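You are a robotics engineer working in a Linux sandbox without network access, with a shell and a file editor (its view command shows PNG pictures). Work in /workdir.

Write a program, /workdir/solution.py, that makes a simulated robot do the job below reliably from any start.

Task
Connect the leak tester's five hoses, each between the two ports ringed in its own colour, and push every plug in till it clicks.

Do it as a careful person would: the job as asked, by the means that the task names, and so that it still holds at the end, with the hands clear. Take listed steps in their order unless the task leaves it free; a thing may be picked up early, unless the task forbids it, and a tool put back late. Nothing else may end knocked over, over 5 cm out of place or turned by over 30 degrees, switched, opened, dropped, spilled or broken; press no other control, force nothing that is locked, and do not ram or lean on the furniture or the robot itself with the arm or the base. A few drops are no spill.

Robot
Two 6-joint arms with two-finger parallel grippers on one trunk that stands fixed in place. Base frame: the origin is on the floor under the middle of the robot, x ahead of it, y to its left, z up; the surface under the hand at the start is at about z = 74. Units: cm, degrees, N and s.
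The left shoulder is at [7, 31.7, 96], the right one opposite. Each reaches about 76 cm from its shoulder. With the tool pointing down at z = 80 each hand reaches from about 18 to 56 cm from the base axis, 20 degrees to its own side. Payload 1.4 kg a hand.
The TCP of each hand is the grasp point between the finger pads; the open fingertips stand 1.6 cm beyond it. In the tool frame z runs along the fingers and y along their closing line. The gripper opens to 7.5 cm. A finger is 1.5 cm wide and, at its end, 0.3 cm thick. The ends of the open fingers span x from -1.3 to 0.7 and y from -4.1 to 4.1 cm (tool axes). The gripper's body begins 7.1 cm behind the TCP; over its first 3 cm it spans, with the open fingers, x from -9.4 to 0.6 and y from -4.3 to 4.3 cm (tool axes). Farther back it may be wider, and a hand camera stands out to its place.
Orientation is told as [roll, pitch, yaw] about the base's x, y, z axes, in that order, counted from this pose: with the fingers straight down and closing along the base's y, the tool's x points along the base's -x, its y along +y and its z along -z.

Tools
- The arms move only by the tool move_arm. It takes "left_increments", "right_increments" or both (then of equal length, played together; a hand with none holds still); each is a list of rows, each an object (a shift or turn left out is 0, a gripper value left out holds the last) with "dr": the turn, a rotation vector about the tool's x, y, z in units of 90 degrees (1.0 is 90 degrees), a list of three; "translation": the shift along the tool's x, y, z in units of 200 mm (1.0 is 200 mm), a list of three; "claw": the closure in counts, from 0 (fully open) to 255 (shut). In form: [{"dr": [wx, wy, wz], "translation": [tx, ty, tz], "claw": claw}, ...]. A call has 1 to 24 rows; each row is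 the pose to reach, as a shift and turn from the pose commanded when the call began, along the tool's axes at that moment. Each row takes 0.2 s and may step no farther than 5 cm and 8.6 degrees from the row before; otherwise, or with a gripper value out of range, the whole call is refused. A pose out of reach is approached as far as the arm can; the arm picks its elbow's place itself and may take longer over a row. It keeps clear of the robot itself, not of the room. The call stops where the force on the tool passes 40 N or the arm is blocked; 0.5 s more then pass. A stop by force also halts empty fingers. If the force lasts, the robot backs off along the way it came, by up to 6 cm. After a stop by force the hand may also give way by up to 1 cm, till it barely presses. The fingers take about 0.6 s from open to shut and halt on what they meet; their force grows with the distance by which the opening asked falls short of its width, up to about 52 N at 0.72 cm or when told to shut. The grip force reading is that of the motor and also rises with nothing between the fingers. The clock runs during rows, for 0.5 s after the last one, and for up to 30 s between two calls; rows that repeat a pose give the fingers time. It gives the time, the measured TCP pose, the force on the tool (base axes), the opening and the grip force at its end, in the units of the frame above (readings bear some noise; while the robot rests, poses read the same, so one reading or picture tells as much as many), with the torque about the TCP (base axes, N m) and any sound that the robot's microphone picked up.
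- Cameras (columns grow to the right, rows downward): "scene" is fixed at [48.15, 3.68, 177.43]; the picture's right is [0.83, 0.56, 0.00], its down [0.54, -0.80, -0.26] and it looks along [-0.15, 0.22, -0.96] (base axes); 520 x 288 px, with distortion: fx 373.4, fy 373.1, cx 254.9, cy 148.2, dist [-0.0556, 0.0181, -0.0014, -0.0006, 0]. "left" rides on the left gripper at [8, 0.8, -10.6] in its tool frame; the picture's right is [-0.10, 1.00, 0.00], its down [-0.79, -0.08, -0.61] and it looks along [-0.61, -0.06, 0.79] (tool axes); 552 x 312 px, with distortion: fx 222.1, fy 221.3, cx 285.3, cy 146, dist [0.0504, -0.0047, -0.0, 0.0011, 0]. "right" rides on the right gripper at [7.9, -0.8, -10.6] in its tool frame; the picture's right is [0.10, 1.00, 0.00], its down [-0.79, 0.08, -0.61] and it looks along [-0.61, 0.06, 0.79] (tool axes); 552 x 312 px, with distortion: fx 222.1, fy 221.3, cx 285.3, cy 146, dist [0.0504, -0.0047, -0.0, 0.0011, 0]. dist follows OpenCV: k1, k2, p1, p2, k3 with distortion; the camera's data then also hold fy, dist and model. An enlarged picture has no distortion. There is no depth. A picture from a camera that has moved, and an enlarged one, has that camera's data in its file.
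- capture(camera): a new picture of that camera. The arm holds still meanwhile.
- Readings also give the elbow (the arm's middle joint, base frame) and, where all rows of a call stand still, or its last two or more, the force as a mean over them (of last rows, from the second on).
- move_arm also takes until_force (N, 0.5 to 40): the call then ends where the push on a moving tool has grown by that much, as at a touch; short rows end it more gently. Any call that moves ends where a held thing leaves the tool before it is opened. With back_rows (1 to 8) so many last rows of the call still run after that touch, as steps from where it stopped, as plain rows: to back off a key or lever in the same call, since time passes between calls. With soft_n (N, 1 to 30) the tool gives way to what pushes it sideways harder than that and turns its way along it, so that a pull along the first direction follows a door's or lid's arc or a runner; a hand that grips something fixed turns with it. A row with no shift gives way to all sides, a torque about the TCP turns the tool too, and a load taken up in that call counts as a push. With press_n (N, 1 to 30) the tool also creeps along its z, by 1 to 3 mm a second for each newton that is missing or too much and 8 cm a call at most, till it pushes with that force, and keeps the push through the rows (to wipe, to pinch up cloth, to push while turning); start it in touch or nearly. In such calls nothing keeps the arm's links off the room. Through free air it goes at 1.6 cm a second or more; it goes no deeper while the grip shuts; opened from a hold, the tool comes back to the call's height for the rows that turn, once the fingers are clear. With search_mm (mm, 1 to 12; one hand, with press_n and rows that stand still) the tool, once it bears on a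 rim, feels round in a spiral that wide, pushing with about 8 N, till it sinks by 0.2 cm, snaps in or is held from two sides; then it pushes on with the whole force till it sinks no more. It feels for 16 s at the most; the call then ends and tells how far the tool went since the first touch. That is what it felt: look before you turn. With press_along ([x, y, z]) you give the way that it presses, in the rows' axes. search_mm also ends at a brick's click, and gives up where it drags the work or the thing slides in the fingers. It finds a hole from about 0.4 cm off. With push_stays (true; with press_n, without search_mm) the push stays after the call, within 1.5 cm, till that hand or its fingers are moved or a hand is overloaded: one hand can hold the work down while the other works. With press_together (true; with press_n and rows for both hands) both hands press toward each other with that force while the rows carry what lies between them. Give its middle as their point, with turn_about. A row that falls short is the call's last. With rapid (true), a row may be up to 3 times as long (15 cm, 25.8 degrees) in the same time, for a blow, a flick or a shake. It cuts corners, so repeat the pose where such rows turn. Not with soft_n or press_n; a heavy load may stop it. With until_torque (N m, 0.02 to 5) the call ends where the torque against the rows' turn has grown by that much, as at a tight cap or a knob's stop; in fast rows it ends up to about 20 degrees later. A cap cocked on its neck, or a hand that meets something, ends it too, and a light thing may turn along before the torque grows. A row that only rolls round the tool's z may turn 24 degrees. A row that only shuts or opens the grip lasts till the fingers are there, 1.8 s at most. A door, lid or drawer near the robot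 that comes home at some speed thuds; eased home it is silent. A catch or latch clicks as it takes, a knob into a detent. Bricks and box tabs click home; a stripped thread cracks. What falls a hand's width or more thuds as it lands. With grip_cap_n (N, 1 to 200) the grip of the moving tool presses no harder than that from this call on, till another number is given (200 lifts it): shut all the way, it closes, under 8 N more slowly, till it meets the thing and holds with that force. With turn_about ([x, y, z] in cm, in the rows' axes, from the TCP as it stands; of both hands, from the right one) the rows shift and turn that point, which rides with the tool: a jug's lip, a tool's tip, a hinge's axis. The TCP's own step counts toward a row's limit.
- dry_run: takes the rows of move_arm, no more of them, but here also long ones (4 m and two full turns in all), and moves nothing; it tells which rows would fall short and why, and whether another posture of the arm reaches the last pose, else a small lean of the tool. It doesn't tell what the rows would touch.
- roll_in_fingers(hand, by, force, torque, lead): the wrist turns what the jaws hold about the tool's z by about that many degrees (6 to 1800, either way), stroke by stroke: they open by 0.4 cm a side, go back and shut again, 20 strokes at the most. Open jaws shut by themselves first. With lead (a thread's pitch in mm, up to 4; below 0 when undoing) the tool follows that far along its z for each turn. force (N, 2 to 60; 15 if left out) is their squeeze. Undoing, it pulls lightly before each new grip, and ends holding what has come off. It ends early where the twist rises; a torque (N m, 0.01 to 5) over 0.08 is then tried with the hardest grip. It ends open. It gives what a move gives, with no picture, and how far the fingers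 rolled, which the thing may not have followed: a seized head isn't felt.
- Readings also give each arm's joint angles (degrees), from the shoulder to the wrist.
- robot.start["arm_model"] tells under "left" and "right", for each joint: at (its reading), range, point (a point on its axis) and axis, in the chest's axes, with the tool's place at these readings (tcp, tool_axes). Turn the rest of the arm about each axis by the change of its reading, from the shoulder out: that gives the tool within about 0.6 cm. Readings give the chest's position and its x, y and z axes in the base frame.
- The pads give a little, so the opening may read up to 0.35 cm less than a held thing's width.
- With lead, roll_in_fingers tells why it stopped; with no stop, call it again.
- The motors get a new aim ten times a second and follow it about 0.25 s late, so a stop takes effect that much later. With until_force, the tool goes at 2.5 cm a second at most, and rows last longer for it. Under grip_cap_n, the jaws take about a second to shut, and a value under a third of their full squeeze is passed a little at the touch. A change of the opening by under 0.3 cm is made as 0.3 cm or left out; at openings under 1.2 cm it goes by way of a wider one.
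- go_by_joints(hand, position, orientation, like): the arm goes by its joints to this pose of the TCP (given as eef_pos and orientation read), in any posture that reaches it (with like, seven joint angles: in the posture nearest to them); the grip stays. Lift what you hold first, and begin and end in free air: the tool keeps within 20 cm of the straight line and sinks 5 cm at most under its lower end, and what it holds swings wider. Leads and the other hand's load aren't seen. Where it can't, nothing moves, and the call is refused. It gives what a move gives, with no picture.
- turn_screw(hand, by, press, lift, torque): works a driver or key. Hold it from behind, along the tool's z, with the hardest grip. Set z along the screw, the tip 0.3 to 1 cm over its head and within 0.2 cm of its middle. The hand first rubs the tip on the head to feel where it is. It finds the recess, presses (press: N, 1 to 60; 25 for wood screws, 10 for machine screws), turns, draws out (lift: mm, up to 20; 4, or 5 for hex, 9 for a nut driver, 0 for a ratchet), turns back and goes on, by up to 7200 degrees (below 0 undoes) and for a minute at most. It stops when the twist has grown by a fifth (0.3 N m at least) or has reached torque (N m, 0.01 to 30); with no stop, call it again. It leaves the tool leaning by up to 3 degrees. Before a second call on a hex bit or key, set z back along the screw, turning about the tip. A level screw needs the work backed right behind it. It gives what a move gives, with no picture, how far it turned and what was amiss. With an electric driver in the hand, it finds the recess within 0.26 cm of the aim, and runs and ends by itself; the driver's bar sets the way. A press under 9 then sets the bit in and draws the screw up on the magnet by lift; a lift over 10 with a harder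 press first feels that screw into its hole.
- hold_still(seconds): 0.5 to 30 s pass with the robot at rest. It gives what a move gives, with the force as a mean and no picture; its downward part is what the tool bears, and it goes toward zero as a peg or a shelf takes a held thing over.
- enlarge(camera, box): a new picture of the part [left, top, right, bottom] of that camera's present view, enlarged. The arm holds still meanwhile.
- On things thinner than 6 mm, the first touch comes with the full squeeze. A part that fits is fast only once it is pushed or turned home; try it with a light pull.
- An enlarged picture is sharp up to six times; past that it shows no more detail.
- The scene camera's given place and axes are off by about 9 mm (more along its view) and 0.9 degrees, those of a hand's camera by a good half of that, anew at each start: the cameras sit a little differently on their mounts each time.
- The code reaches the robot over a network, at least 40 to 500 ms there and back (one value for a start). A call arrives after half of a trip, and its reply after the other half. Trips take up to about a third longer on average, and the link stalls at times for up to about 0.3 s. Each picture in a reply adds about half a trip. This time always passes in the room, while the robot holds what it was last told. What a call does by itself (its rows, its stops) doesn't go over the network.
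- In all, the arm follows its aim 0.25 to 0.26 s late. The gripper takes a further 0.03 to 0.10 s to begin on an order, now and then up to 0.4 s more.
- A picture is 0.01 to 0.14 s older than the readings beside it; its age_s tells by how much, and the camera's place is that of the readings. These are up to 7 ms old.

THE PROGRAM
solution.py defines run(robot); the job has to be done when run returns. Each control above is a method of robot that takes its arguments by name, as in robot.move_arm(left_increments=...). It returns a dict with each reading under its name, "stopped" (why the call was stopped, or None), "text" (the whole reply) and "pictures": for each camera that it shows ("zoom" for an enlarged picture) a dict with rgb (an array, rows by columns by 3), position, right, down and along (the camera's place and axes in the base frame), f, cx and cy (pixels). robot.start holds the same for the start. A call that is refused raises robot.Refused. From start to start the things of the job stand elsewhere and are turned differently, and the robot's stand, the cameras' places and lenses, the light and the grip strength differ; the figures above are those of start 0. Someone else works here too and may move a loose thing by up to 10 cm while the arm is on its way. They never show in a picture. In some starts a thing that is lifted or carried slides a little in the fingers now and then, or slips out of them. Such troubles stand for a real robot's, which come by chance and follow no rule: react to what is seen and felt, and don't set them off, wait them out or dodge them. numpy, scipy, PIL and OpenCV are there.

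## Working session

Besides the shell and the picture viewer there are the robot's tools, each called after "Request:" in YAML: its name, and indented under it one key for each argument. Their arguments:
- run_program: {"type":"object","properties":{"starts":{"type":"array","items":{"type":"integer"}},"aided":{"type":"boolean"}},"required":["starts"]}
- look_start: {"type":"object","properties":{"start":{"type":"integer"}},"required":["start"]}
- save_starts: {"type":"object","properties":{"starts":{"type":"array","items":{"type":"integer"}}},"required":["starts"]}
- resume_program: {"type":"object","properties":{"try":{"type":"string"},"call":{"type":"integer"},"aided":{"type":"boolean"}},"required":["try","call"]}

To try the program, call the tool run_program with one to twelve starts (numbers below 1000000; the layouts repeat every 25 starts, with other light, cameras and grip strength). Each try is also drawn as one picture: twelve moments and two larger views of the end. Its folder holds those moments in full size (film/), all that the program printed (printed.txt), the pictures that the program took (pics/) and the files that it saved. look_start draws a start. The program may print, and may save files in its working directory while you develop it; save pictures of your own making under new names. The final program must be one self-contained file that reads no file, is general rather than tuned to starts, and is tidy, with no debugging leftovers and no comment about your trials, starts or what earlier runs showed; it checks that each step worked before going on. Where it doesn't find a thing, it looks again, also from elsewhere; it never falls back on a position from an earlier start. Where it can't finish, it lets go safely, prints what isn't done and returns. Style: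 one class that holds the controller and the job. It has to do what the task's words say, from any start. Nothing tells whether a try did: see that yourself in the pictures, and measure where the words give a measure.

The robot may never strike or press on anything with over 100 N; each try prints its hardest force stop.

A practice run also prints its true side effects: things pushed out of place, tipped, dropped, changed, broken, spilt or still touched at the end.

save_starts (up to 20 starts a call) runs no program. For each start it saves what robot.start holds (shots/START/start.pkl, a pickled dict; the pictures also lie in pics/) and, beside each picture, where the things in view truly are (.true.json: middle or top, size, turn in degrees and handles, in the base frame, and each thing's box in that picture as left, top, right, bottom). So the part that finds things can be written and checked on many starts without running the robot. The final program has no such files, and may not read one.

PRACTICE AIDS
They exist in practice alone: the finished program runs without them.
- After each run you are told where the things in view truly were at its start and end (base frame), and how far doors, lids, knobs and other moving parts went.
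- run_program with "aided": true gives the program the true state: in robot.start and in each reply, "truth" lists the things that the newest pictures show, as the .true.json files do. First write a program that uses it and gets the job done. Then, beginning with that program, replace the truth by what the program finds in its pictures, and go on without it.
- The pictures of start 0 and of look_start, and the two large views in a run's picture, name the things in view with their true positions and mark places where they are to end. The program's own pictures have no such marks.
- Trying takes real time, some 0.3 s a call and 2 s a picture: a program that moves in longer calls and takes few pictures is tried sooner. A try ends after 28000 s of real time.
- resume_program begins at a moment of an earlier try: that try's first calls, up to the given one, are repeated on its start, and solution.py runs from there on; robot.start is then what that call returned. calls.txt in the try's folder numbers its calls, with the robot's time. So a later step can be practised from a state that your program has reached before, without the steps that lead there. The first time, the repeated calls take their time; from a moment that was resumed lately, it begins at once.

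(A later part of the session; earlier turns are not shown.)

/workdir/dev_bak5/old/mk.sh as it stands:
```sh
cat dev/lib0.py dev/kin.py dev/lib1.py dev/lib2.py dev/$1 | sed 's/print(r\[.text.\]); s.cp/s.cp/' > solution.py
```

```bash
cd /workdir/dev; sed -n 331,800p job.py; cat x5.py; cat dbg.py; cat mk.sh
```

```text
        """
        tip, axis = self.held
        angle, length, way = lean(axis), (tip - PAD) @ axis, level(heading) * sense
        end, force, tilts = (21, 2.5, range(8, -20, -3)) if sense > 0 else (-4, 1.4, (-17,))
        if sense > 0:
            face = face + UP * max(-.75 - length * cos(radians(end)), -3.15)

        def pose(slant, tilt, shift=0):
            R = attitude(heading, tilt)
            pad = face - way * NIPPLE_RADIUS + length * (UP * cos(radians(slant)) - way * sin(radians(slant)))
            return pad + shift - R @ PAD, R

        last = next((tilt for tilt in tilts if self.reachable(*pose(end, tilt, -way), 2)), tilts[-1])
        first = sense * min(sense * np.clip(sense * 38 - angle, -28, 25), sense * last)
        start = sense * (angle + first)
        above = pose(start, first, 6 * UP - way)
        self.settle(*pose(start, first, -.9 * way), .4, 2, via=[self.raised(self.p, self.R, face[2] + 8), self.raised(*above, self.table + 11), above], step=3)
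        self.side_view(face)  #dbg
        self.set_grip(0, 2)
        for tilt, via in ((first, [pose((start + end) / 2, first)]), (last, [])):
            for _ in range(4):
                self.go(*pose(end, tilt), via=via, step=.8, push=(way * force, face))
                short = (pose(end, tilt)[0] - self.p) @ way
                say('pivot', sense, round(start), round(tilt), round(force, 1), 'short', round(short, 2), 'dz', round(self.p[2] - pose(end, tilt)[0][2], 2))  #dbg
                if short < .4:
                    break
                via, force = [], force + .7
            self.side_view(face)  #dbg
        self.set_grip(0)
        self.assume(sense * end - last)
        self.go(*self.raised(*pose(end, last, -way), face[2] + 10), via=[pose(end, last, .5 * UP - way)], step=3)
        self.check_hold()

    def is_upright(self):
        return self.trust > 0 and UPRIGHT_LEANS[0] < lean(self.held[1]) < UPRIGHT_LEANS[1]

    def stand_up(self, colour, key):
        """Turns the held plug until it is seen to point nearly along the fingers."""
        yaw, lane = self.tester[1], PORTS[key][1]
        side = np.sign(self.lane(colour) - lane) or (1 if lane < 0 else -1)
        if not self.trust and lean(self.held[1]) > 0:
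            self.measure_hold(colour)
        for _ in range(4):
            if self.is_upright():
                return
            if self.tester_local(self.p)[0] < 11:
                self.lift_clear(self.table + 18)
            if lean(self.held[1]) > 15:
                self.pivot(self.on_tester([CAP_FACE, lane, 0]), yaw + 180, 1)
            else:
                self.pivot(self.on_tester([15, lane + side * CHAMBER_RADIUS, CHAMBER_AXIS - .3]), yaw + side * 90, -1)
            self.measure_hold(colour)
            if not self.trust:
                self.assume(-20)
        if not self.is_upright():
            raise RuntimeError(f'the {colour} plug does not stand up in the fingers')

    # -------------------------------------------------------- seating a plug

    def port_heading(self, colour, key, swung=0):
        """A heading that keeps the hand off the robot and the arches, and leaves the held hose its way."""
        wished = 180 if key[0] == BLOCKS else 125 * np.sign(self.lane(colour) - PORTS[key][1])
        arches = [np.linspace(PORTS[self.ports[BLOCKS, other]], PORTS[self.ports[MANIFOLD, other]], 9) + 11 * UP
                  for other in COLOURS if key[0] == BLOCKS and not self.open_ports(other)]

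        def cost(heading):
            p, R = self.upright(heading, self.port(key) - SLEEVE_FRONT * UP)
            room = self.clearance(p + hand_points(GRASP_OPENING) @ R.T).min()
            x, y, _ = ((self.on_tester(np.reshape(arches, (-1, 3))) - p) @ R).T
            return (abs(heading - self.tester[1] - wished - swung) / 20 + np.minimum(1.6 - x, 5.3 - np.abs(y)).max(initial=0)
                    + 10 * max(-room, 0) + 50 * (not (self.reachable(p, R) and self.reachable(p + 6 * UP, R))))

        return min(self.tester[1] + wished + np.arange(-55, 56, 5), key=cost)

    def upright(self, heading, place):
        """The pose that has the held plug upright with its tip at a place."""
        R = attitude(heading, -lean(self.held[1]))
        return place - R @ self.held[0], R

    def hover(self, colour, key, heading):
        """Holds the plug over its port and measures both; gives the port's place."""
        port = self.port(key)
        height = 11 if key[0] == MANIFOLD and self.tester_local(self.p)[0] > 6 else 5
        if norm((self.p - port)[:2]) > 3:
            via = [self.raised(self.p, self.R, port[2] + height + 3), self.upright(heading, port + UP * height)]
        else:
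            via = [(self.p + 2 * UP, self.R)] * int(self.p[2] < port[2] + 5)
        self.settle(*self.upright(heading, port + UP * 4.5), .5, 3, via=via, step=3)
        seen = fit_ring(self.measure_hold(colour), colour, port)
        self.side_view(port + 6 * UP, 70)  #dbg
        say('ring', None if seen is None else seen - port, 'heading', round(wrap(heading - self.tester[1])))  #dbg
        return port if seen is None else seen

    def press_home(self, heading, aim):
        """Sets the tip down at a place and pushes ever harder until it clicks; gives how high the tip came to rest."""
        tip = self.held[0]
        self.heard.discard('snap')
        self.settle(*self.upright(heading, aim + .55 * UP), .1, 6, point=tip, step=1)
        say('aimed', self.p + self.R @ tip - aim)  #dbg
        for depth in (.3, .8):
            self.go(*self.upright(heading, aim - depth * UP), step=.6)
            touch = self.p + self.R @ tip
            say('touch', depth, touch - aim)  #dbg
            if touch[2] > aim[2] - depth + .12:
                break
        heights = [touch[2]]
        try:
            for force in (7, 14, 21, 27, 33):
                self.go(*self.upright(heading, np.r_[touch[:2], heights[-1]]), step=.8, push=(-force * UP, aim))
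                place = self.p + self.R @ tip
                heights.append(place[2])
                say('push', force, place - aim, 'snap' in self.heard, self.reply[self.side + '_ft_force'])  #dbg
                stuck = force > 14 and place[2] > aim[2] - .5 and heights[-2] - place[2] < .12
                if 'snap' in self.heard or stuck or norm((place - touch)[:2]) > .7:
                    break
            self.go(*self.upright(heading, np.r_[touch[:2], heights[-1] + .15]), step=1.5)
        except RuntimeError:
            self.check_hold()
        return heights[:3][-1]

    def seat(self, colour, key):
        """Pushes the held plug into its port.

        The tip's distance from the camera is known least well; the height at which a miss rests puts that right.
        """
        beyond = 0.
        for swung, *shift in ((0, 0, 0), (0, 0, 0), (0, 0, 0), (15, 0, 0), (15, 0, .2), (-15, 0, -.2), (-15, .2, 0), (0, -.2, 0), (0, 0, 0)):
            if not self.is_upright():
                self.stand_up(colour, key)
                beyond = 0.
            heading = self.port_heading(colour, key, swung)
            port = self.hover(colour, key, heading)
            if not self.is_upright():
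                continue
            sight = self.upright(heading, port)[1] @ (self.held[0] - self.lens.origin)
            rest = self.press_home(heading, port + beyond * sight / sight[2] + turn(UP, heading) @ np.r_[shift, 0])
            if 'snap' in self.heard:
                self.seated.add(key)
                self.expected = None
                self.set_grip(GRASP_OPENING)
                self.held = None
                self.lift_clear(self.table + 23)
                self.side_view(port + 6 * UP, 90)  #dbg
                return
            beyond = np.clip(rest - port[2] + .07, -.6, .6) * (rest > port[2] - .85)
        raise RuntimeError(f'the {colour} plug did not click')

    def lift_clear(self, height):
        """Lifts the hand from among the arches; if one hangs on it, the hand backs down and rises elsewhere."""
        p, R = self.p, self.R
        ahead, out = unit(R[:, 0] * [1, 1, 0]), level(self.tester[1])
        low = p + UP * np.clip(self.tester[0][2] + 6 - p[2], -2, 3.5)
        via = []
        for shift in (0 * out, -4 * ahead, 5 * out, 3 * ahead, 9 * out - 3 * ahead):
            try:
                if via:
                    self.go(low + shift, R, via, step=2)
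                self.go(*self.raised(p + shift, R, height), **dict(until_force=6) if len(self.seated) > 2 else {})
                return
            except RuntimeError:
                say('hooked', self.reply[self.side + '_ft_force'])  #dbg
                via = [(low + shift, R)]
        self.go(*self.raised(self.p, R, height), step=2)

    def hang_anew(self, colour):
        """Draws out a hose's one seated plug, lifts the hose from where it lies and seats it afresh."""
        key = next(self.ports[row, colour] for row in (BLOCKS, MANIFOLD) if self.ports[row, colour] in self.seated)
        say('anew', colour, key)  #dbg
        self.seated.discard(key)
        self.assume(10, GRIP_PLACE)
        p, R = self.upright(self.port_heading(colour, key), self.port(key) - SLEEVE_FRONT * UP)
        self.seated.add(key)
        self.held = None
        behind = p - 4 * unit(R[:, 0] * [1, 1, 0])
        self.claw = claw_for(3.4)
        self.travel(behind + .6 * UP, R, tolerance=.4)
        self.settle(p, R, .25, 3, step=1.2)
        self.close_on(colour, -UP, GRIP_PLACE)
        self.set_grip(0)
        self.heard.discard('pop')
        start = self.p
        for force in (8, 14, 20, 26, 32):
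            self.go(start + .5 * UP, R, step=.8, push=(force * UP, p))
            say('unplug', force, self.p - start, self.heard)  #dbg
            if 'pop' in self.heard or self.p[2] > start[2] + 2:
                break
        else:
            self.go(start, R, step=1.5)
            raise RuntimeError(f'the {colour} plug does not come out')
        self.heard.discard('pop')
        self.seated.discard(key)
        self.lift_clear(self.table + 26)
        R = attitude(self.tester[1] + 180, -20)
        far, near = (self.raised(self.on_tester([x, self.lane(colour), 0]), R, self.table + z) for x, z in ((30, 27), (22, 11)))
        self.go(*near, via=[far], step=2.5)
        self.seat(colour, self.ports[BLOCKS, colour])

    # ---------------------------------------------------------------- the job

    def next_plug(self):
        """Colour, sleeve middle and tip direction of the plug to take next; a hose that is begun comes first."""
        expected, self.expected = self.expected, None
        plug = expected and self.measure_plug(*expected)
        if not plug:
            self.check_tester()
            expected = self.survey(self.begun() or [colour for colour in COLOURS if self.open_ports(colour)])
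            plug = self.measure_plug(*expected)
        if not plug:
            self.tried.append(expected[1])
            raise RuntimeError(f'the {expected[0]} plug was lost from sight')
        return expected[0], *plug

    def connect_next(self):
        """Takes the next plug and seats it."""
        if 'pop' in self.heard:
            self.check_seats()
        begun = self.begun()
        if begun and (self.setbacks > 2 or self.open_ports(begun[0])[0][0] == BLOCKS):
            colour, self.setbacks = begun[0], 0
            self.check_tester()
            self.hang_anew(colour)
        else:
            colour, middle, axis = self.next_plug()
            grasp = self.plan_grasp(middle, axis)
            if grasp:
                self.pick(colour, middle, axis, grasp)
            else:
                self.fetch(colour, middle, axis)
            self.set_grip(0)
            if begun:
                self.go(*self.raised(self.p, self.R, self.table + 9), step=2)
            else:
                self.hang_out(self.lane(colour))
            self.seat(colour, self.open_ports(colour)[0])
        self.setbacks = 0
        if colour in self.begun():
            self.expected = colour, self.on_tester([30, self.lane(colour), -2.7]), unit(level(self.tester[1]) - .8 * UP)

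    def check_seats(self):
        """Looks at the ports from several sides, and strikes out those that show empty."""
        self.heard.discard('pop')
        for view in self.port_views():
            empty = {key for key, place in self.match_rings(find_rings(view), 2) if key in self.seated}
            say('seats', empty)  #dbg
            self.seated -= empty

    def put_down(self):
        """Lays what the hand holds on the table in front of the tester, and lifts the hand clear."""
        if self.tester_local(self.p)[0] < 11:
            if not self.held:
                self.set_grip(GRASP_OPENING)
            self.lift_clear(self.table + 18)
        if self.held and self.opening > SLEEVE_GRIP[0]:
            begun = self.begun()
            lane = self.lane(begun[0]) if begun else 13 * np.sign(self.tester_local(self.arm.points[0])[1])
            for x, tilt in product((30, 28, 26), (-15, -30)):
                place = self.on_tester([x, lane, 3.6 - PORT_HEIGHT])
                R = attitude(self.tester[1] + 180, tilt)
                if self.reachable(place - R @ PAD, R):
                    break
            if not begun:
                self.travel(*self.raised(self.on_tester([x, -lane, 0]), R, self.table + 24), self.table + 24)
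            self.travel(place - R @ PAD, R, self.table + (14 if begun else 4))
            self.expected = begun and (begun[0], place - 1.5 * UP, unit(level(self.tester[1]) - UP))
        self.release()

    def work(self):
        """Seats plug after plug; after a mishap it lets go and looks afresh."""
        self.find_tester()
        self.calibrate()
        self.check_tester()
        self.make_room()
        for _ in range(TROUBLES):
            try:
                for _ in range(30):
                    self.mark()  #dbg
                    if len(self.seated) >= LIMIT:
                        return
                    self.connect_next()
            except RuntimeError as trouble:
                say('TROUBLE', trouble)  #dbg
                self.setbacks += 1
                self.put_down()
LIMIT, TROUBLES = 10, 10
def run(robot):
    global SIDE
    j = begin(robot)
    SIDE = j.scene['along'][2] > -.75
    try:
        j.work()
    except Exception: say(traceback.format_exc())


import pickle, traceback, os, time
T0e = os.times().elapsed
np.set_printoptions(precision=2, suppress=True, linewidth=200)
LOG = open('log.txt', 'w')
SIDE = False
def say(*a): print(*a, file=LOG, flush=True)
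class Counted:
    def __init__(s, robot, n=0): s.robot, s.n, s.start, s.Refused = robot, n, robot.start, robot.Refused
    def __getattr__(s, name):
        f = getattr(s.robot, name)
        def call(**k):
            s.n += 1
            return f(**k)
        return call
def _trace(self, tag):
    r = self.reply; heard = [l for l in r['text'].split('\n') if not l.startswith(('left', 'right', 'chest', 'clock', 'truth', 'stopped', 'stops so'))]
    pad = self.p + self.R @ PAD
    say('  .', self.robot.n, 't', r['clock'], 'w', round(os.times().elapsed - T0e), 'pad', self.tester_local(pad) if self.tester else pad, 'lag', (self.read_pose(r)[0] - self.command[0]).round(1), 'F', r[self.side + '_ft_force'], 'op', self.opening, 'q', self.q.round(0), r['stopped'] or '', *heard)
def _seen(self, r):
    self.truth = r.get('truth', [])
    say('  . pic', self.robot.n)
def _keep(self, tag, view, **more):
    d = dict(tag=tag, rgb=np.uint8(np.clip(view.rgb, 0, 255)), f=view.f, centre=view.centre, origin=view.origin, axes=view.axes, p=self.p, R=self.R, opening=self.opening,
             tester=self.tester, table=self.table, seated=set(self.seated), truth=getattr(self, 'truth', []), n=self.robot.n, **more)
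    pickle.dump(d, open('data.pkl', 'ab'))
def _side(self, P, w=45):
    if not SIDE: return
    c = self.scene; u, v = (lambda l: np.array([c['cx'], c['cy']]) + c['f'] * l[:2] / l[2])(np.array([c['right'], c['down'], c['along']]) @ (P - c['position']))
    u, v = np.clip(u, w, 520 - w), np.clip(v, w * .56, 288 - w * .56)
    self.robot.enlarge(camera='scene', box=[int(u - w), int(v - w * .56), int(u + w), int(v + w * .56)]); say('  . side', self.robot.n)
def _mark(self):
    say('== mark', self.robot.n, sorted(self.seated))
    pickle.dump({k: v for k, v in self.__dict__.items() if k != 'robot'}, open('state_%d.pkl' % self.robot.n, 'wb'))
HoseJob.trace, HoseJob.seen, HoseJob.keep, HoseJob.side_view, HoseJob.mark = _trace, _seen, _keep, _side, _mark
def begin(robot, resume=None):
    j = HoseJob(Counted(robot))
    if resume:
        j.__dict__.update(pickle.load(open('/workdir/runs/%s/state_%d.pkl' % resume, 'rb'))); j.robot.n = resume[1]
    else:
        j.scene = {k: np.array(v) for k, v in robot.start['pictures']['scene'].items() if k in ('cx', 'cy', 'f', 'right', 'down', 'along', 'position')}
    return j
cd /workdir/dev; cat geo.py parts.py see.py $( [ -f plug.py ] && echo plug.py ) core.py $( [ -f job.py ] && echo job.py ) dbg.py $1 > ../solution.py; python3 -m py_compile ../solution.py
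```

```bash
cd /workdir/dev; cat geo.py parts.py plug.py
```

```text
"""Connects the five hoses of a leak tester, each between the two ports of its colour.

Lengths are in cm, angles in degrees, forces in N. A hand's attitude is told by
its heading (the way that its camera side faces), its tilt (fingers towards the
heading) and its roll (fingers to the side).
"""
from itertools import combinations, product
from math import acos, asin, atan2, cos, degrees, radians, sin
from types import SimpleNamespace

import cv2
import numpy as np
from scipy import ndimage
from scipy.optimize import least_squares
from scipy.spatial.transform import Rotation

UP = np.array([0., 0., 1.])
TOOL_DOWN = np.diag([-1., 1., -1.])


# ---------------------------------------------------------------- geometry

def norm(v):
    return float(np.sqrt(np.dot(v, v)))


def unit(v):
    return np.asarray(v, float) / max(norm(v), 1e-9)


def cross(a, b):
    return np.array([a[1] * b[2] - a[2] * b[1], a[2] * b[0] - a[0] * b[2], a[0] * b[1] - a[1] * b[0]])


def wrap(angle):
    return (angle + 180) % 360 - 180


def turn(axis, angle):
    """Rotation about a unit axis."""
    x, y, z = axis
    skew = np.array([[0, -z, y], [z, 0, -x], [-y, x, 0]])
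    return np.eye(3) + sin(radians(angle)) * skew + (1 - cos(radians(angle))) * skew @ skew


def from_vector(v):
    return turn(unit(v), norm(v))


def to_vector(rotation):
    return Rotation.from_matrix(rotation).as_rotvec(degrees=True)


def orthonormal(columns):
    u, _, v = np.linalg.svd(np.array(columns, float).T)
    return u @ v


def swing(axis, a, b):
    """Signed angle about an axis from a to b."""
    return degrees(atan2(axis @ cross(a, b), a @ b - (a @ axis) * (b @ axis)))


def level(heading):
    return np.array([cos(radians(heading)), sin(radians(heading)), 0.])


def bearing(v):
    return degrees(atan2(v[1], v[0]))


def attitude(heading, tilt=0., roll=0.):
    """Tool axes; the roll is about the level line of the heading."""
    ahead = level(heading)
    upright = np.stack([ahead, cross(-UP, ahead), -UP], 1)
    return turn(ahead, roll) @ upright @ turn((0, 1, 0), tilt)


# -------------------------------------------------------------- kinematics

def make_arm(model, chest):
    """Geometry of one arm at the joint readings of its model."""
    joints = [j for j, axis in enumerate(model['axis']) if any(axis)]
    at, limits, points, axes = (np.array(model[key], float)[joints] for key in ('at', 'range', 'point', 'axis'))
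    axes /= np.linalg.norm(axes, axis=1)[:, None]
    points += chest
    upper, fore = points[2] - points[1], points[3] - points[2]
    bend = swing(axes[1], upper, fore)
    limits[2, 0] = at[2] - bend + 6
    return SimpleNamespace(at=at, limits=limits, points=points, axes=axes, upper=upper, fore=fore, bend=bend,
                           wrist=points[5] + axes[5] * ((points[4] - points[5]) @ axes[5]),
                           tcp=np.array(model['tcp']) + chest, tool=orthonormal(model['tool_axes']))


def forward(arm, q):
    """TCP, tool axes, joint axes and points on them at the joint angles q."""
    rotation, shift, axes, points = np.eye(3), np.zeros(3), [], []
    for axis, point, angle in zip(arm.axes, arm.points, q - arm.at):
        axes.append(rotation @ axis)
        points.append(rotation @ point + shift)
        rotation = rotation @ turn(axis, angle)
        shift = points[-1] - rotation @ point
    return rotation @ arm.tcp + shift, rotation @ arm.tool, np.array(axes), np.array(points)


def inverse(arm, p, R):
    """Joint angles for a pose; out of reach, the elbow comes out straight."""
    axes, points, pitch_axis = arm.axes, arm.points, arm.axes[1]
    whole = R @ arm.tool.T
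    wrist = p + whole @ (arm.wrist - arm.tcp)
    pan = swing(axes[0], arm.wrist - points[0], wrist - points[0])
    undo = turn(axes[0], -pan)
    wrist, whole = points[0] + undo @ (wrist - points[0]), undo @ whole
    last = whole @ axes[5]
    side = degrees(asin(np.clip(last @ pitch_axis, -1, 1)) - asin(axes[5] @ pitch_axis))
    side *= np.sign(pitch_axis @ cross(axes[4], axes[5]))
    pitch = swing(pitch_axis, turn(axes[4], side) @ axes[5], last)
    lead = turn(pitch_axis, pitch)
    spin = swing(axes[5], arm.tool[:, 0], (lead @ turn(axes[4], side)).T @ whole @ arm.tool[:, 0])
    span = wrist - lead @ (arm.wrist - points[3]) - points[1]
    a, b = norm(arm.upper), norm(arm.fore)
    elbow = degrees(acos(np.clip((span @ span - a * a - b * b) / (2 * a * b), -1, 1))) - arm.bend
    shoulder = swing(pitch_axis, arm.upper + turn(pitch_axis, elbow) @ arm.fore, span)
    return wrap(arm.at + [pan, shoulder, elbow, pitch - shoulder - elbow, side, spin])


def joint_margin(arm, q):
    return float(np.minimum(q - arm.limits[:, 0], arm.limits[:, 1] - q).min())


# ------------------------------------------------------ the things and the hand

COLOURS = ('red', 'yellow', 'green', 'blue', 'white')
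MANIFOLD, BLOCKS = 0, 1

# The tester's frame starts at the middle port of the manifold; x runs towards the blocks.
PITCH = 7.
PORTS = {(row, k): np.array([7.5 * row, PITCH * (k - 2), 1. * row]) for row in (MANIFOLD, BLOCKS) for k in range(5)}
RING_RADIUS = 1.61
PORT_HEIGHT = 4.6
CHAMBER_RADIUS, CHAMBER_AXIS, CAP_FACE, ARCH_TOP = 1.4, -2., 20.1, 14.
# Boxes: x from, x to, y from, y to, top.
TESTER_BOXES = np.array([(-3, 20.6, -21.8, 18.2, -3.4), (-2.2, 2.2, -21.8, 17.5, 0)]
                        + [(5.3, 9.7, y - 2.2, y + 2.2, 1) for y in PITCH * np.arange(-2, 3)]
                        + [(9.7, CAP_FACE, y - 1.4, y + 1.4, -.6) for y in PITCH * np.arange(-2, 3)])
TESTER_MIDDLE = np.array([8.8, -1.8, 0])
SHELF_BOX = np.array([(-30, 16., -43.2, 43.2, 86.)])
SHELF_ROOM, BASE_ROOM, LONGEST_SLIDE = 21., 12., 4.3

# Places on a plug are told by their distance from its tip.
SLEEVE_RADIUS, SLEEVE_FRONT, SLEEVE_REAR, NIPPLE_RADIUS = .7, 1.2, 3.9, .38
SLEEVE_MIDDLE = (SLEEVE_FRONT + SLEEVE_REAR) / 2
# Edges of a held plug: place, radius, angle round from the camera, and whether the edge is a rim.
HELD_EDGES = np.array(
    [(s, NIPPLE_RADIUS, a, 0) for s in np.linspace(.2, .5, 4) for a in (-90, 90)]
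    + [(s, .65, a, 0) for s in np.linspace(1.7, 3.6, 6) for a in (-80, 80)]
    + [(s, .87 - .115 * s, a, 0) for s in np.linspace(4.25, 4.55, 4) for a in (-90, 90)]
    + [(s, radius, a, 1) for s, radius, wide, count in ((.125, NIPPLE_RADIUS, 55, 6), (1.22, .655, 70, 11), (3.9, .65, 65, 11), (4.625, .338, 45, 5))
       for a in np.linspace(-wide, wide, count)])
GRIP_PLACE, GRASP_OPENING, SLEEVE_GRIP = 2.7, 2.6, (1.05, 1.52)
UPRIGHT_LEANS = 1., 37.
PAD = np.array([-.3, 0, 1.])
SIGHT = unit([-.36, 0, 1])

NOMINAL_TABLE = 74.
WHITE_OVER_TABLE = np.array([1, 1.05, 1.17])
JOINT_STIFFNESS = np.array([80., 80, 80, 10, 10, 10])
JOINT_FRICTION = np.array([.28, .6, .38, .18, .32, .3])


def claw_for(opening):
    return int(np.clip(255 * (1 - opening / 7.5), 0, 255))


def hand_points(opening):
    """Points on the fingers, the gripper's body and the camera, in tool axes."""
    points = [(x, side * (opening / 2 + thick), 1.6 - back)
              for back in (0, .7, 1.5, 2.5, 4, 6) for x in (-.9 - .9 * back, -.3 - .4 * back, .4)
              for thick in (0, .3 + .34 * back) for side in (-1, 1)]
    points += [(x, side * (opening / 2 + thick), -5.3) for x in (-9.4, -7.8) for thick in (0, 1.5, 3) for side in (-1, 1)]
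    points += product((-9.4, -6, -3, .6), (-4.3, 0, 4.3), (-7.1, -10.1))
    points += product((6.5, 9.5), (-2, 2), (-9, -12))
    return np.array(points)


def tops(boxes, points, margin):
    """Height of the highest box under each point."""
    x, y = points[:, :1], points[:, 1:2]
    over = (x > boxes[:, 0] - margin) & (x < boxes[:, 1] + margin) & (y > boxes[:, 2] - margin) & (y < boxes[:, 3] + margin)
    return np.where(over, boxes[:, 4], -np.inf).max(1)


def ramp(value, none, full):
    return np.clip((value - none) / (full - none), 0, 1)


def likeness(view, colour):
    """How surely each pixel of a white-balanced view has a hose's colour, from 0 to 1."""
    hue, saturation, value = cv2.split(cv2.cvtColor(cv2.GaussianBlur(view.rgb, (0, 0), .8) / 255, cv2.COLOR_RGB2HSV))
    if colour == 'white':
        sure = ramp(saturation, .115, .045) * ramp(value / np.median(value), .5, .75)
    else:
        middle, spread, rich = dict(red=(0, 14, .48), yellow=(47, 9, .48), green=(135, 35, .36), blue=(218, 22, .44))[colour]
        sure = ramp(saturation, .46 * rich, rich) * ramp(np.abs(wrap(hue - middle)), spread + 8, spread) * ramp(value, .05, .12)
    return np.float32(sure)


def closed(view, sure, distance):
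    """Fills the gap that the metal ferrule leaves between a sleeve and its hose."""
    size = 2 * int(.25 * view.f / distance + .5) + 1
    mask = np.uint8(sure > .5)
    return np.maximum(sure, cv2.morphologyEx(mask, cv2.MORPH_CLOSE, cv2.getStructuringElement(cv2.MORPH_ELLIPSE, (size, size))) - mask)


def spot_sleeves(view, sure, height):
    """Pixels at the middles of blobs that are about as thick as a plug's sleeve at a height."""
    pixels = np.stack(np.meshgrid(np.arange(sure.shape[1]), np.arange(sure.shape[0])), -1)
    away = (on_plane(view, pixels, height) - view.origin) @ view.axes[:, 2]
    depth = cv2.distanceTransform(np.uint8(closed(view, sure, np.median(away)) > .5), cv2.DIST_L2, cv2.DIST_MASK_PRECISE) - .5
    radius = depth * away / view.f
    peak = ndimage.maximum_filter(radius, int(2.6 * view.f / np.median(away)) + 1)
    labels, _ = ndimage.label(radius > np.maximum(.64 * SLEEVE_RADIUS, .75 * peak))
    spots = []
    for k, box in enumerate(ndimage.find_objects(labels)):
        core = np.where(labels[box] == k + 1, radius[box], 0)
        extent = np.hypot(*core.shape) * away[box].mean() / view.f
        if .72 * SLEEVE_RADIUS < core.max() < 1.9 * SLEEVE_RADIUS and extent < 9:
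            weight = np.maximum(core - .75 * core.max(), 0)[..., None]
            spots.append((pixels[box] * weight).sum((0, 1)) / weight.sum())
    return spots


def outline_axes(view, middles, axes):
    """For each plug: its tip direction, the way to its outline's side and the way that its front end bulges."""
    to_camera = view.origin - middles
    side = np.cross(axes, to_camera)
    side /= np.linalg.norm(side, axis=1)[:, None] + 1e-9
    return np.stack([axes, side, np.cross(side, axes) * -np.sign((axes * to_camera).sum(1))[:, None]], 1)


def score_plugs(view, sure, middles, axes):
    """How well plugs with these sleeve middles and tip directions suit a view: 1.5 at best."""
    frames = outline_axes(view, middles, axes)
    sure = closed(view, sure, norm(middles[0] - view.origin))

    def shown(places):
        return sample(sure, project(view, middles[:, None] + np.array(places, float) @ frames))

    inside = shown([(s, t, 0) for s in (-1.05, -.5, 0, .5, 1.05) for t in (-.5, 0, .5)]
                   + [(s * 1.15, t, s * .3) for s in (-1, 1) for t in (-.42, .42)])
    outside = shown([(s, t, 0) for s in (-1.1, -.4, .4, 1.1) for t in (-.95, .95)]
                    + [(s * 1.6, t, s * .5) for s in (-1, 1) for t in (-.62, .62)] * 2)
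    hose = shown([(s, t, 0) for s in (-2.5, -3, -3.5) for t in (-.25, 0, .25)]).reshape(-1, 3, 3).max(2)
    ahead = shown([(s, 0, .3) for s in (3, 3.5)])
    return inside.mean(1) - outside.mean(1) + .5 * (hose.mean(1) - ahead.mean(1))


def directions(dips, step=10):
    return np.array([level(h) * cos(radians(dip)) - UP * sin(radians(dip)) for dip in dips for h in range(0, 360, step)])


def resting_height(axes):
    """Height of the sleeve's middle over a level floor that the plug touches."""
    down, flat = np.abs(axes[..., 2]), np.hypot(axes[..., 0], axes[..., 1])
    return np.maximum(SLEEVE_MIDDLE * down + NIPPLE_RADIUS * flat, (SLEEVE_MIDDLE - SLEEVE_FRONT) * down + SLEEVE_RADIUS * flat)


def spot_plugs(view, colour, table, dips=(0,)):
    """Score, sleeve middle and tip direction of the plugs that a view seems to show resting on the table."""
    sure = likeness(view, colour)
    axes = np.repeat(directions(dips), 3, 0)
    slides = np.resize([-.3, 0, .3], len(axes))[:, None] * axes
    found = []
    for pixel in spot_sleeves(view, sure, table + 1):
        middles = on_plane(view, pixel, table + resting_height(axes)[:, None]) + slides
        scores = score_plugs(view, sure, middles, axes)
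        best = np.argmax(scores)
        if scores[best] > .85 and in_frame(view, pixel, 6):
            found.append((scores[best], middles[best], axes[best]))
    return sorted(found, key=lambda plug: -plug[0])


def plug_axes(axis):
    """Rows: the tip direction and two directions across it."""
    across = unit(cross(axis, UP if abs(axis[2]) < .8 else level(0)))
    return np.array([axis, across, cross(axis, across)])


def sleeve_outline(view, middle, axis, count=56):
    """Points of the sleeve's outline in the plug's own axes, their pixels and their outward normals."""
    half = SLEEVE_MIDDLE - SLEEVE_FRONT
    around = np.linspace(0, 2 * np.pi, 48, endpoint=False)
    rims = np.concatenate([np.c_[np.full(48, s * (half - inset)), radius * np.cos(around), radius * np.sin(around)]
                           for s in (-1, 1) for inset, radius in ((0, SLEEVE_RADIUS - .1), (.1, SLEEVE_RADIUS))])
    pixels = project(view, middle + rims @ plug_axes(axis))
    hull = cv2.convexHull(np.float32(pixels), returnPoints=False).ravel()
    hull = np.r_[hull, hull[0]]
    edges = np.diff(pixels[hull], axis=0)
    lengths = np.linalg.norm(edges, axis=1) + 1e-9
    along = np.r_[0, np.cumsum(lengths)]
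    stations = (np.arange(count) + .5) / count * along[-1]
    k = np.searchsorted(along, stations) - 1
    local = rims[hull[k]] + (rims[hull[k + 1]] - rims[hull[k]]) * ((stations - along[k]) / lengths[k])[:, None]
    normals = edges[k][:, ::-1] * [1, -1] / lengths[k, None]
    outline = project(view, middle + local @ plug_axes(axis))
    return local, outline, normals * np.sign(((outline - outline.mean(0)) * normals).sum())


def fit_plug(views, images, middle, axis, reaches, prior, play=0.):
    """Fits the sleeve's outline to edges. Gives its middle, its tip direction and the share of the outline found.

    prior(middle, axis) gives further weighted misses; each view may be off by about play cm.
    """
    share = 0.
    for reach in reaches:
        own, marks = plug_axes(axis), []
        for view, image in zip(views, images):
            local, pixels, normals = sleeve_outline(view, middle, axis)
            scale = view.f / ((middle - view.origin) @ view.axes[:, 2])
            offsets, slopes = find_edges(image, pixels, normals, max(reach * scale, 1.5))
            side = own @ unit(cross(axis, view.origin - middle))
            near_end = local[:, 0] * (axis @ (view.origin - middle)) > 0
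            hidden = (np.abs(local @ side) < .45) & (near_end | (image.ndim == 2))
            weight = ramp(slopes, *((.02, .1) if image.ndim == 2 else (2, 8))) * in_frame(view, pixels)
            marks.append((view, local[~hidden], (pixels + normals * offsets[:, None])[~hidden], normals[~hidden], weight[~hidden], scale))

        def posed(x):
            return middle + x[:3], own @ from_vector(x[3] * own[1] + x[4] * own[2]).T

        def gaps(x):
            place, axes = posed(x)
            return [((project(view, place + local @ axes) - edge) * normals).sum(1) / scale + play * normals @ x[5 + 2 * k:7 + 2 * k]
                    for k, (view, local, edge, normals, _, scale) in enumerate(marks)]

        def misses(x):
            place, axes = posed(x)
            fits = [np.arcsinh(gap / noise) * mark[4] for gap, mark in zip(gaps(x), marks)]
            return np.concatenate([np.sign(f) * np.sqrt(2 * np.log1p(f * f / 2)) for f in fits] + [x[5:], prior(place, axes[0])])

        noise = max(reach / 4, .02)
        x = least_squares(misses, np.zeros(5 + 2 * len(views)), x_scale=[.1] * 3 + [3] * 2 + [1] * 2 * len(views), max_nfev=12).x
        share = np.mean([np.mean((np.abs(gap) < .05 + .7 / mark[5]) * (mark[4] > .3)) for gap, mark in zip(gaps(x), marks)])
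        middle, axis = posed(x)[0], posed(x)[1][0]
    return middle, axis, share


def meet(lines):
    """Point nearest to two lines, each a point and a direction, and the gap between them."""
    (a, u), (b, v) = lines
    s, t = np.linalg.lstsq(np.c_[u, -v], b - a, rcond=None)[0]
    return (a + s * u + b + t * v) / 2, norm(a + s * u - b - t * v)


def refine_plug(views, colour, middle, axis, table):
    """Fits a plug that rests on the table or above it."""
    resting = middle[2] < table + resting_height(axis) + .5

    def prior(place, way):
        height = place[2] - table - resting_height(way)
        return [min(height, 0) / .05, resting * height / .15, resting * (abs(axis[2]) < .2) * way[2] / .1]

    return fit_plug(views, [likeness(view, colour) for view in views], middle, axis, (.4, .15), prior, .1)[:2]


def match_plug(views, colour, guess, table, is_free):
    """Sleeve middle and tip direction of a plug that two of the views show at a free place near a guess, or None."""
    sures = [likeness(view, colour) for view in views]
    lines = [[(view.origin, rays(view, pixel)) for pixel in spot_sleeves(view, sure, guess[2])] for view, sure in zip(views, sures)]
    axes = np.repeat(directions((0, 15, 30, 45, 60, 75, -15)), 3, 0)
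    slides = np.resize([-.3, 0, .3], len(axes))[:, None] * axes
    best = None
    for i, j in combinations(range(len(views)), 2):
        for pair in product(lines[i], lines[j]):
            middle, gap = meet(pair)
            if gap > 1 or not table - .5 < middle[2] < table + 16 or norm(middle - guess) > 14 or not is_free(middle):
                continue
            scores = (score_plugs(views[i], sures[i], middle + slides, axes) + score_plugs(views[j], sures[j], middle + slides, axes)) / 2
            k = np.argmax(scores)
            merit = scores[k] - .02 * norm(middle - guess) - .15 * (middle[2] > table + 3.5)
            if scores[k] > .8 and (best is None or merit > best[0]):
                best = merit, [views[i], views[j]], middle + slides[k], axes[k]
    return best and refine_plug(best[1], colour, *best[2:], table)


def lean(axis):
    """Angle of a direction in tool axes from the fingers' own, towards the camera."""
    return degrees(atan2(axis[0], axis[2]))


def held_edges(view, tips, axes):
    """Pixels and normals of the edges of plugs that are held between the fingers."""
    side = np.cross(axes, view.origin - tips)
    side /= np.linalg.norm(side, axis=1)[:, None]
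    frames = np.stack([-axes, np.cross(side, axes), side], 1)
    places, radii, angles, on_rim = HELD_EDGES.T
    pixels, further = (project(view, tips[:, None] + np.c_[s, radii * np.cos(a), radii * np.sin(a)] @ frames)
                       for s, a in ((places, np.radians(angles)), (places + .05 * (1 - on_rim), np.radians(angles + 3 * on_rim))))
    normals = (further - pixels)[..., ::-1] * [1, -1]
    return pixels, normals / np.linalg.norm(normals, axis=2, keepdims=True)


def refine_held(view, image, tip, angle):
    """Fits a held plug's edges. Gives the share of them that was found, the tip and the tip direction."""
    x = np.r_[tip, angle, 0, 0]
    on_rim = HELD_EDGES[:, 3] > 0
    covered = np.sign(HELD_EDGES[:, 2]) * ~on_rim * (HELD_EDGES[:, 1] > .6)

    def axis_of(x):
        return turn((1, 0, 0), x[4]) @ turn((0, 1, 0), x[3]) @ UP

    def gaps(x):
        return ((held_edges(view, x[None, :3], axis_of(x)[None])[0][0] - edges) * normals).sum(1) + x[5] * covered

    def misses(x):
        fits = gaps(x) * weights / (reach / 5)
        off_pad = cross(x[:3] - PAD, axis_of(x))[1] - .3 * axis_of(x)[2]
        return np.r_[np.sign(fits) * np.sqrt(2 * np.log1p(fits ** 2 / 2)), x[1] / .3, x[4] / 1.5, x[5] / .7, off_pad / .13]

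    for reach in (4, 3, 2, 2):
        pixels, normals = (part[0] for part in held_edges(view, x[None, :3], axis_of(x)[None]))
        offsets, steps = find_edges(image, pixels, normals, reach)
        edges, weights = pixels + normals * offsets[:, None], ramp(steps, 1, 4) * in_frame(view, pixels)
        x = least_squares(misses, x, x_scale=[.1] * 3 + [2] * 3, max_nfev=8).x
    found = (np.abs(gaps(x)) < 1) & (weights > .3)
    return min(found.mean(), found[on_rim].mean()), x[:3], axis_of(x)


def fit_held(view, colour, expected):
    """Merit, tip and tip direction of the plug between the fingers, from a view in tool axes."""
    image = 60 * np.log(view.rgb + 12)
    slopes = [cv2.Sobel(cv2.GaussianBlur(image, (0, 0), 1.3), -1, *way) / 8 for way in ((1, 0), (0, 1))]
    leans = np.arange(np.clip(expected - 35, -15, 55), np.clip(expected + 35, 20, 90), 2.5)
    grid = np.array(list(product(leans, np.arange(1.5, 4.1, .08), (0, .3, .6))))
    axes, across = (np.c_[np.sin(angles), 0 * angles, np.cos(angles)] for angles in np.radians([grid[:, 0], grid[:, 0] - 90]))
    tips = PAD + grid[:, 1:2] * axes + grid[:, 2:] * across
    pixels, normals = held_edges(view, tips, axes)
    steps = np.linalg.norm(sample(slopes[0], pixels) * normals[..., :1] + sample(slopes[1], pixels) * normals[..., 1:], axis=2)
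    facing = np.cross(axes, [0, -1, 0])[:, None] * np.array([[.7], [.7], [.7], [.4], [.4]])
    shown = sample(likeness(view, colour), project(view, tips[:, None] - axes[:, None] * np.array([[1.5], [2.5], [3.6], [.3], [4.3]]) + facing))
    scores = np.sqrt(ramp(steps, 1, 12)).mean(1) + shown @ [.06, .06, .06, -.04, -.04]
    fits = []
    for _ in range(3):
        best = np.argmax(scores)
        share, tip, axis = refine_held(view, image, tips[best], grid[best, 0])
        fits.append((share + scores[best], share, tip, axis))
        scores[(np.abs(grid[:, 0] - grid[best, 0]) < 7) & (np.abs(grid[:, 1] - grid[best, 1]) < .3)] = -1
    merit, share, tip, axis = max(fits, key=lambda fit: fit[0])
    say('held', colour, 'score', round(merit - share, 2), 'share', round(share, 2), 'tip', tip, 'lean', np.array([lean(axis), -degrees(asin(axis[1]))]))  #dbg
    return merit, tip, axis
```

```bash
cd /workdir/dev; cat see.py; cat s.py; cat ../tmp/sub.py; cat ../tmp/t21.py; ls ../runs | tail -20
```

```text
# ---------------------------------------------------------------- pictures

def project(view, points):
    local = (points - view.origin) @ view.axes
    return view.centre + view.f * local[..., :2] / np.maximum(local[..., 2:], .1)


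def rays(view, pixels):
    local = (np.asarray(pixels, float) - view.centre) / view.f
    return np.concatenate([local, np.ones_like(local[..., :1])], -1) @ view.axes.T


def on_plane(view, pixels, height):
    way = rays(view, pixels)
    return view.origin + way * (height - view.origin[2]) / np.minimum(way[..., 2:], -.05)


def sample(image, pixels):
    flat = np.asarray(pixels, np.float32).reshape(-1, pixels.shape[-2], 2)
    values = cv2.remap(image, flat, None, cv2.INTER_LINEAR, borderMode=cv2.BORDER_REPLICATE)
    return values.reshape(pixels.shape[:-1] + image.shape[2:])


def in_frame(view, pixels, margin=2):
    return ((pixels > margin) & (pixels < np.array(view.rgb.shape[1::-1]) - 1 - margin)).all(-1)


def tint(rgb, colour):
    """How strongly each pixel shows a colour; white is told by brightness."""
    r, g, b = np.moveaxis(rgb, -1, 0)
    if colour == 'white':
        return np.minimum(np.minimum(r, g), b) / 255
    excess = {'red': r - np.maximum(g, b), 'yellow': np.minimum(r, g) - b, 'green': g - np.maximum(r, b), 'blue': b - r}
    return excess[colour] / (r + g + b + 30)


def name_colour(rgb):
    hue, saturation, _ = cv2.cvtColor(np.float32([[rgb]]) / 255, cv2.COLOR_RGB2HSV)[0, 0]
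    if saturation < .22:
        return 'white'
    return 'red' if hue < 22 or hue > 330 else 'yellow' if hue < 75 else 'green' if hue < 180 else 'blue'


def find_edges(image, pixels, normals, reach):
    """Offset along each normal to the sharpest step, and that step's slope per pixel.

    In a grey image only steps that fall along the normal count.
    """
    steps = np.arange(-np.ceil(reach) - 1, np.ceil(reach) + 1.1, .5)
    profiles = sample(image, pixels[:, None] + normals[:, None] * steps[:, None])
    slope = 2 * ndimage.gaussian_filter1d(profiles, 1.6, axis=1, order=1, mode='nearest')
    slope = np.linalg.norm(slope, axis=2) if slope.ndim == 3 else np.maximum(-slope, 0)
    best = 1 + np.argmax((slope * np.exp(-.5 * (steps / reach) ** 2))[:, 1:-1], 1)
    before, peak, after = (slope[np.arange(len(best)), best + k] for k in (-1, 0, 1))
    shift = np.clip((after - before) / np.maximum(4 * peak - 2 * (before + after), 1e-6), -1, 1)
    return steps[best] + shift / 2, peak


def spot_rings(rgb):
    """Colour and ellipse of each ring that shows whole."""
    smooth = cv2.GaussianBlur(rgb, (0, 0), .7)
    levels = dict(red=(.13, .08), yellow=(.13, .09, .18), green=(.06, .035), blue=(.13, .08, .18), white=(.55, .45, .65, .35, .75))
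    rings = []
    for colour in COLOURS:
        strength = tint(smooth, colour)
        for least in levels[colour]:
            contours, tree = cv2.findContours(np.uint8(strength > least), cv2.RETR_CCOMP, cv2.CHAIN_APPROX_NONE)
            for k, contour in enumerate(contours):
                if tree[0, k, 3] >= 0 or tree[0, k, 2] < 0 or len(contour) < 16:
                    continue
                area = cv2.contourArea(contour)
                middle, (a, b), angle = cv2.fitEllipse(contour)
                if area < 40 or min(a, b) < .3 * max(a, b) or abs(4 * area / (np.pi * a * b) - 1) > .06:
                    continue
                hole = max(cv2.contourArea(contours[j]) for j in np.flatnonzero(tree[0, :, 3] == k))
                if not .08 < hole / area < .45 or any(norm(np.subtract(middle, other[0])) < 4 for _, other in rings):
                    continue
                inside = cv2.drawContours(np.zeros(strength.shape, np.uint8), [contour], 0, 1, -1) > 0
                if name_colour(np.median(smooth[inside & (strength > least)], 0)) == colour:
                    rings.append((colour, (middle, (a, b), angle)))
    return rings


def ring_middle(view, pixels):
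    """Middle of the level ring whose rim shows at these pixels, and the share of them that fit."""
    way = rays(view, pixels)
    flat = way[:, :2] / -way[:, 2:]
    weight = np.ones(len(flat))
    for _ in range(8):
        fit = np.linalg.lstsq(np.c_[2 * flat, np.ones(len(flat))] * weight[:, None], (flat ** 2).sum(1) * weight, rcond=None)[0]
        radius = np.sqrt(max(fit[2] + fit[:2] @ fit[:2], 1e-9))
        miss = np.abs(np.linalg.norm(flat - fit[:2], axis=1) / radius - 1)
        weight = 1 / (1 + (miss / max(2 * np.median(miss), .005)) ** 2)
    return view.origin + RING_RADIUS / radius * np.r_[fit[:2], -1], np.mean(miss < .04)


def find_rings(view):
    """Colour and middle of each whole ring in a view."""
    found = []
    around = np.linspace(0, 2 * np.pi, 40, endpoint=False)
    for colour, (middle, (a, b), angle) in spot_rings(view.rgb):
        spokes = np.c_[a / 2 * np.cos(around), b / 2 * np.sin(around)] @ turn(UP, angle)[:2, :2].T
        normals = spokes / np.linalg.norm(spokes, axis=1)[:, None]
        offsets, _ = find_edges(view.rgb, middle + spokes, normals, 2)
        rim = middle + spokes + normals * offsets[:, None]
        if rays(view, rim)[:, 2].max() < -.2:
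            place, share = ring_middle(view, rim)
            if share > .6:
                found.append((colour, place))
    return found


def circle(middle, radius, count=40):
    return middle + radius * np.array([level(h) for h in np.linspace(0, 360, count, endpoint=False)])


def fit_tester(rings):
    """Origin, yaw and port colours of the tester, if the rings show enough of it."""
    if len(rings) < 6:
        return None
    places = np.array([place for _, place in rings])
    steps = [b - a for a, b in product(places, places) if abs(b[0] - a[0]) < 3.5 and 5 < b[1] - a[1] < 9]
    if len(steps) < 4:
        return None
    yaw = bearing(np.sum(steps, 0)) - 90
    local = places @ turn(UP, yaw)
    if np.ptp(local[:, 0]) < 5 or np.ptp(local[:, 1]) < 3.5 * PITCH:
        return None
    keys = [(int(x > (local[:, 0].min() + local[:, 0].max()) / 2), round(4 * (y - local[:, 1].min()) / np.ptp(local[:, 1])))
            for x, y, _ in local]
    model = np.array([PORTS[key] for key in keys]) @ turn(UP, yaw).T
    origin = (places - model).mean(0)
    ports = {(key[0], colour): key for key, (colour, _) in zip(keys, rings)}
    if len(set(ports.values())) < len(rings) or np.abs(places - model - origin)[:, :2].max() > 2.5:
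        return None
    return origin, yaw, ports


def fit_ring(view, colour, middle):
    """Middle of a ring near an expected place, from what shows of its rim; None if too little does."""
    scale = view.f / ((middle - view.origin) @ view.axes[:, 2])
    coarse, height = tint(view.rgb, colour), middle[2]
    for image, reach, least in ((coarse, .7, .01), (coarse, .3, .01), (view.rgb, .1, 3)):
        pixels = project(view, circle(middle, RING_RADIUS))
        normals = (np.roll(pixels, 1, 0) - np.roll(pixels, -1, 0))[:, ::-1] * [1, -1]
        normals *= np.sign(((pixels - pixels.mean(0)) * normals).sum()) / np.linalg.norm(normals, axis=1)[:, None]
        offsets, slopes = find_edges(image, pixels, normals, reach * scale)
        rim = (pixels + normals * offsets[:, None])[(slopes > least) & in_frame(view, pixels)]
        if len(rim) < 16:
            return None

        def misses(x):
            return np.r_[np.linalg.norm(on_plane(view, rim, x[2]) - x, axis=1) - RING_RADIUS, (x[2] - height) * (.5 + 10 * (reach > .1))]

        fit = least_squares(misses, middle, loss='cauchy', f_scale=reach / 4)
        middle = fit.x
    return middle if np.sum(np.abs(fit.fun) < .06) > 20 and abs(middle[2] - height) < .6 else None
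# one line per step: s.py run [from-call [to-call]]
import sys,glob,re
lo=int(sys.argv[2]) if len(sys.argv)>2 else 0; hi=int(sys.argv[3]) if len(sys.argv)>3 else 1e9
num=lambda s:[float(x) for x in re.findall(r'-?\d+\.?\d*(?:e-?\d+)?',re.sub(r'np\.float\d+','',s))]
f1=lambda v:','.join('%.1f'%x for x in v); f0=lambda v:','.join('%.0f'%x for x in v)
import math
for d in sorted(glob.glob('/workdir/runs/'+sys.argv[1])):
    print('####',d.split('/')[-1],end=''); n=0; push=None; tb=False
    for l in open(d+'/log.txt'):
        m=re.match(r'  \. (\d+)',l)
        if m:
            n=int(m[1])
            if lo<=n<=hi and ('stopped' in l or 'thud' in l or 'pop' in l or 'left the' in l): print(' !%d:%s'%(n,re.sub(r'.*\] |stopped in row.*?: |; the comm.*|\(the read.*','',l).strip()[-40:].replace('; the commanded pose is now the measured one','')),end='')
            continue
        if not lo<=n<=hi or l.startswith(('  . ','spotted','search','calib','aimed','picked','pull')): continue
        w=l.split(); v=num(l)
        if not w: continue
        if push and w[0]!='push': print(push,end=''); push=None
        if w[0]=='==': print('\n%d(%d)'%(v[0],(len(v)-1)//2),end='')
        elif w[0]=='measured': print(' %s[%s h%d d%d]'%(w[1][0].upper(),f0(v[:2]),math.degrees(math.atan2(v[4],v[3])),-math.degrees(math.asin(max(-1,min(1,v[5]))))),end='')
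        elif w[0]=='hover': print((' hov%.1f(%s)'%(v[0],f1(v[1:3])) if v[0]<1.1 or max(map(abs,v[1:3]))>.5 else '')+(' c%.0f'%v[4] if v[4]>2.5 else ''),end='')
        elif w[0]=='grasp': print(' at(%s)'%f1(v[:3]) if max(map(abs,v[:3]))>.45 else '',end='')
        elif w[0]=='held' and w[1]!='back': print(' φ%.0f%s'%(v[5],'?' if v[1]+v[0]<=1.3 else '~' if v[0]+v[1]<1.45 else ''),end='')
        elif w[0]=='held': print(' back(%s)'%f1(v),end='')
        elif w[0]=='pivot': print(' %s%.1f'%('C' if v[0]>0 else 'F',v[4]) if v[4]>.4 or v[4]<-.7 else ' C' if v[0]>0 else ' F',end='')
        elif w[0]=='ring': print(' noring' if len(v)<2 else ' ring(%s)'%f1(v[:3]) if max(map(abs,v[:3]))>.6 else '',end='')
        elif w[0] in('touch','room'): pass
        elif w[0]=='regrip': print(' rg%.1f'%v[2],end='')
        elif w[0]=='push': push=' OK%d'%v[0] if 'True' in l else ' x%d(%s)'%(v[0],f1(v[1:4]))
        elif w[0]=='TROUBLE': print(' T%d:%s'%(n,' '.join(w[1:]).replace('the ','').replace('plug ','')[:45]),end='')
        elif w[0]=='fetch': print(' fetch->%s'%f0(v[3:5]),end='')
        elif w[0]=='follow': print(' follow(%s)'%f1(v[:3]),end='')
        else: print(' '+' '.join(l.split())[:110],end='')
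    print(push or '')
def sub(f, old, new):
    p='/workdir/dev/'+f; s=open(p).read()
    assert s.count(old)==1, (f, s.count(old), old[:60])
    open(p,'w').write(s.replace(old,new))
def func(f, name, new):
    """replace a whole def (method or function) by new text"""
    import re
    p='/workdir/dev/'+f; L=open(p).read().split('\n')
    i=[k for k,l in enumerate(L) if re.match(r'(    )?def %s\('%name,l)]; assert len(i)==1,(name,i); i=i[0]
    ind=len(L[i])-len(L[i].lstrip()); j=i+1
    while j<len(L) and (not L[j].strip() or len(L[j])-len(L[j].lstrip())>ind): j+=1
    while not L[j-1].strip(): j-=1
    L[i:j]=new.strip('\n').split('\n'); open(p,'w').write('\n'.join(L))
# pushes, one line each
import sys,re,glob
num=lambda s:[float(x) for x in re.findall(r'-?\d+\.?\d*(?:e-?\d+)?',re.sub(r'np\.float\d+','',s))]
for a in sys.argv[2:]:
    st,r=a.split(':'); lo,hi=[int(x) for x in r.split('-')]; n=0; print('##',a,end='')
    for l in open(glob.glob('/workdir/runs/%s_start%s/log.txt'%(sys.argv[1],st))[0]):
        m=re.match(r'  \. (\d+)',l)
        if m: n=int(m[1]); last=l; continue
        if not lo<=n<=hi: continue
        w=l.split(); v=num(l)
        if w[0]=='held' and w[1]!='back': h='m%.2f tip %.2f %.2f %.2f φ%.0f,%.0f'%(v[0]+v[1],*v[2:7])
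        if w[0]=='ring': print('\n%d'%n,h,'ring',*v,end=' |')
        if w[0]=='aimed': print(' a%.2f,%.2f'%tuple(v[:2]),end='')
        if w[0]=='touch': print(' t%.2f'%v[3],end='')
        if w[0]=='push': print(' %d:%.1f,%.1f,%.2f%s'%(*v[:4],'*' if 'True' in l else ''),end='')
    print()
029_start20
029_start24
029_start3
029_start9
030_start11
030_start14
030_start16
030_start2
030_start20
030_start24
030_start3
030_start9
031_start11
031_start14
031_start16
031_start2
031_start20
031_start24
031_start3
031_start9
```

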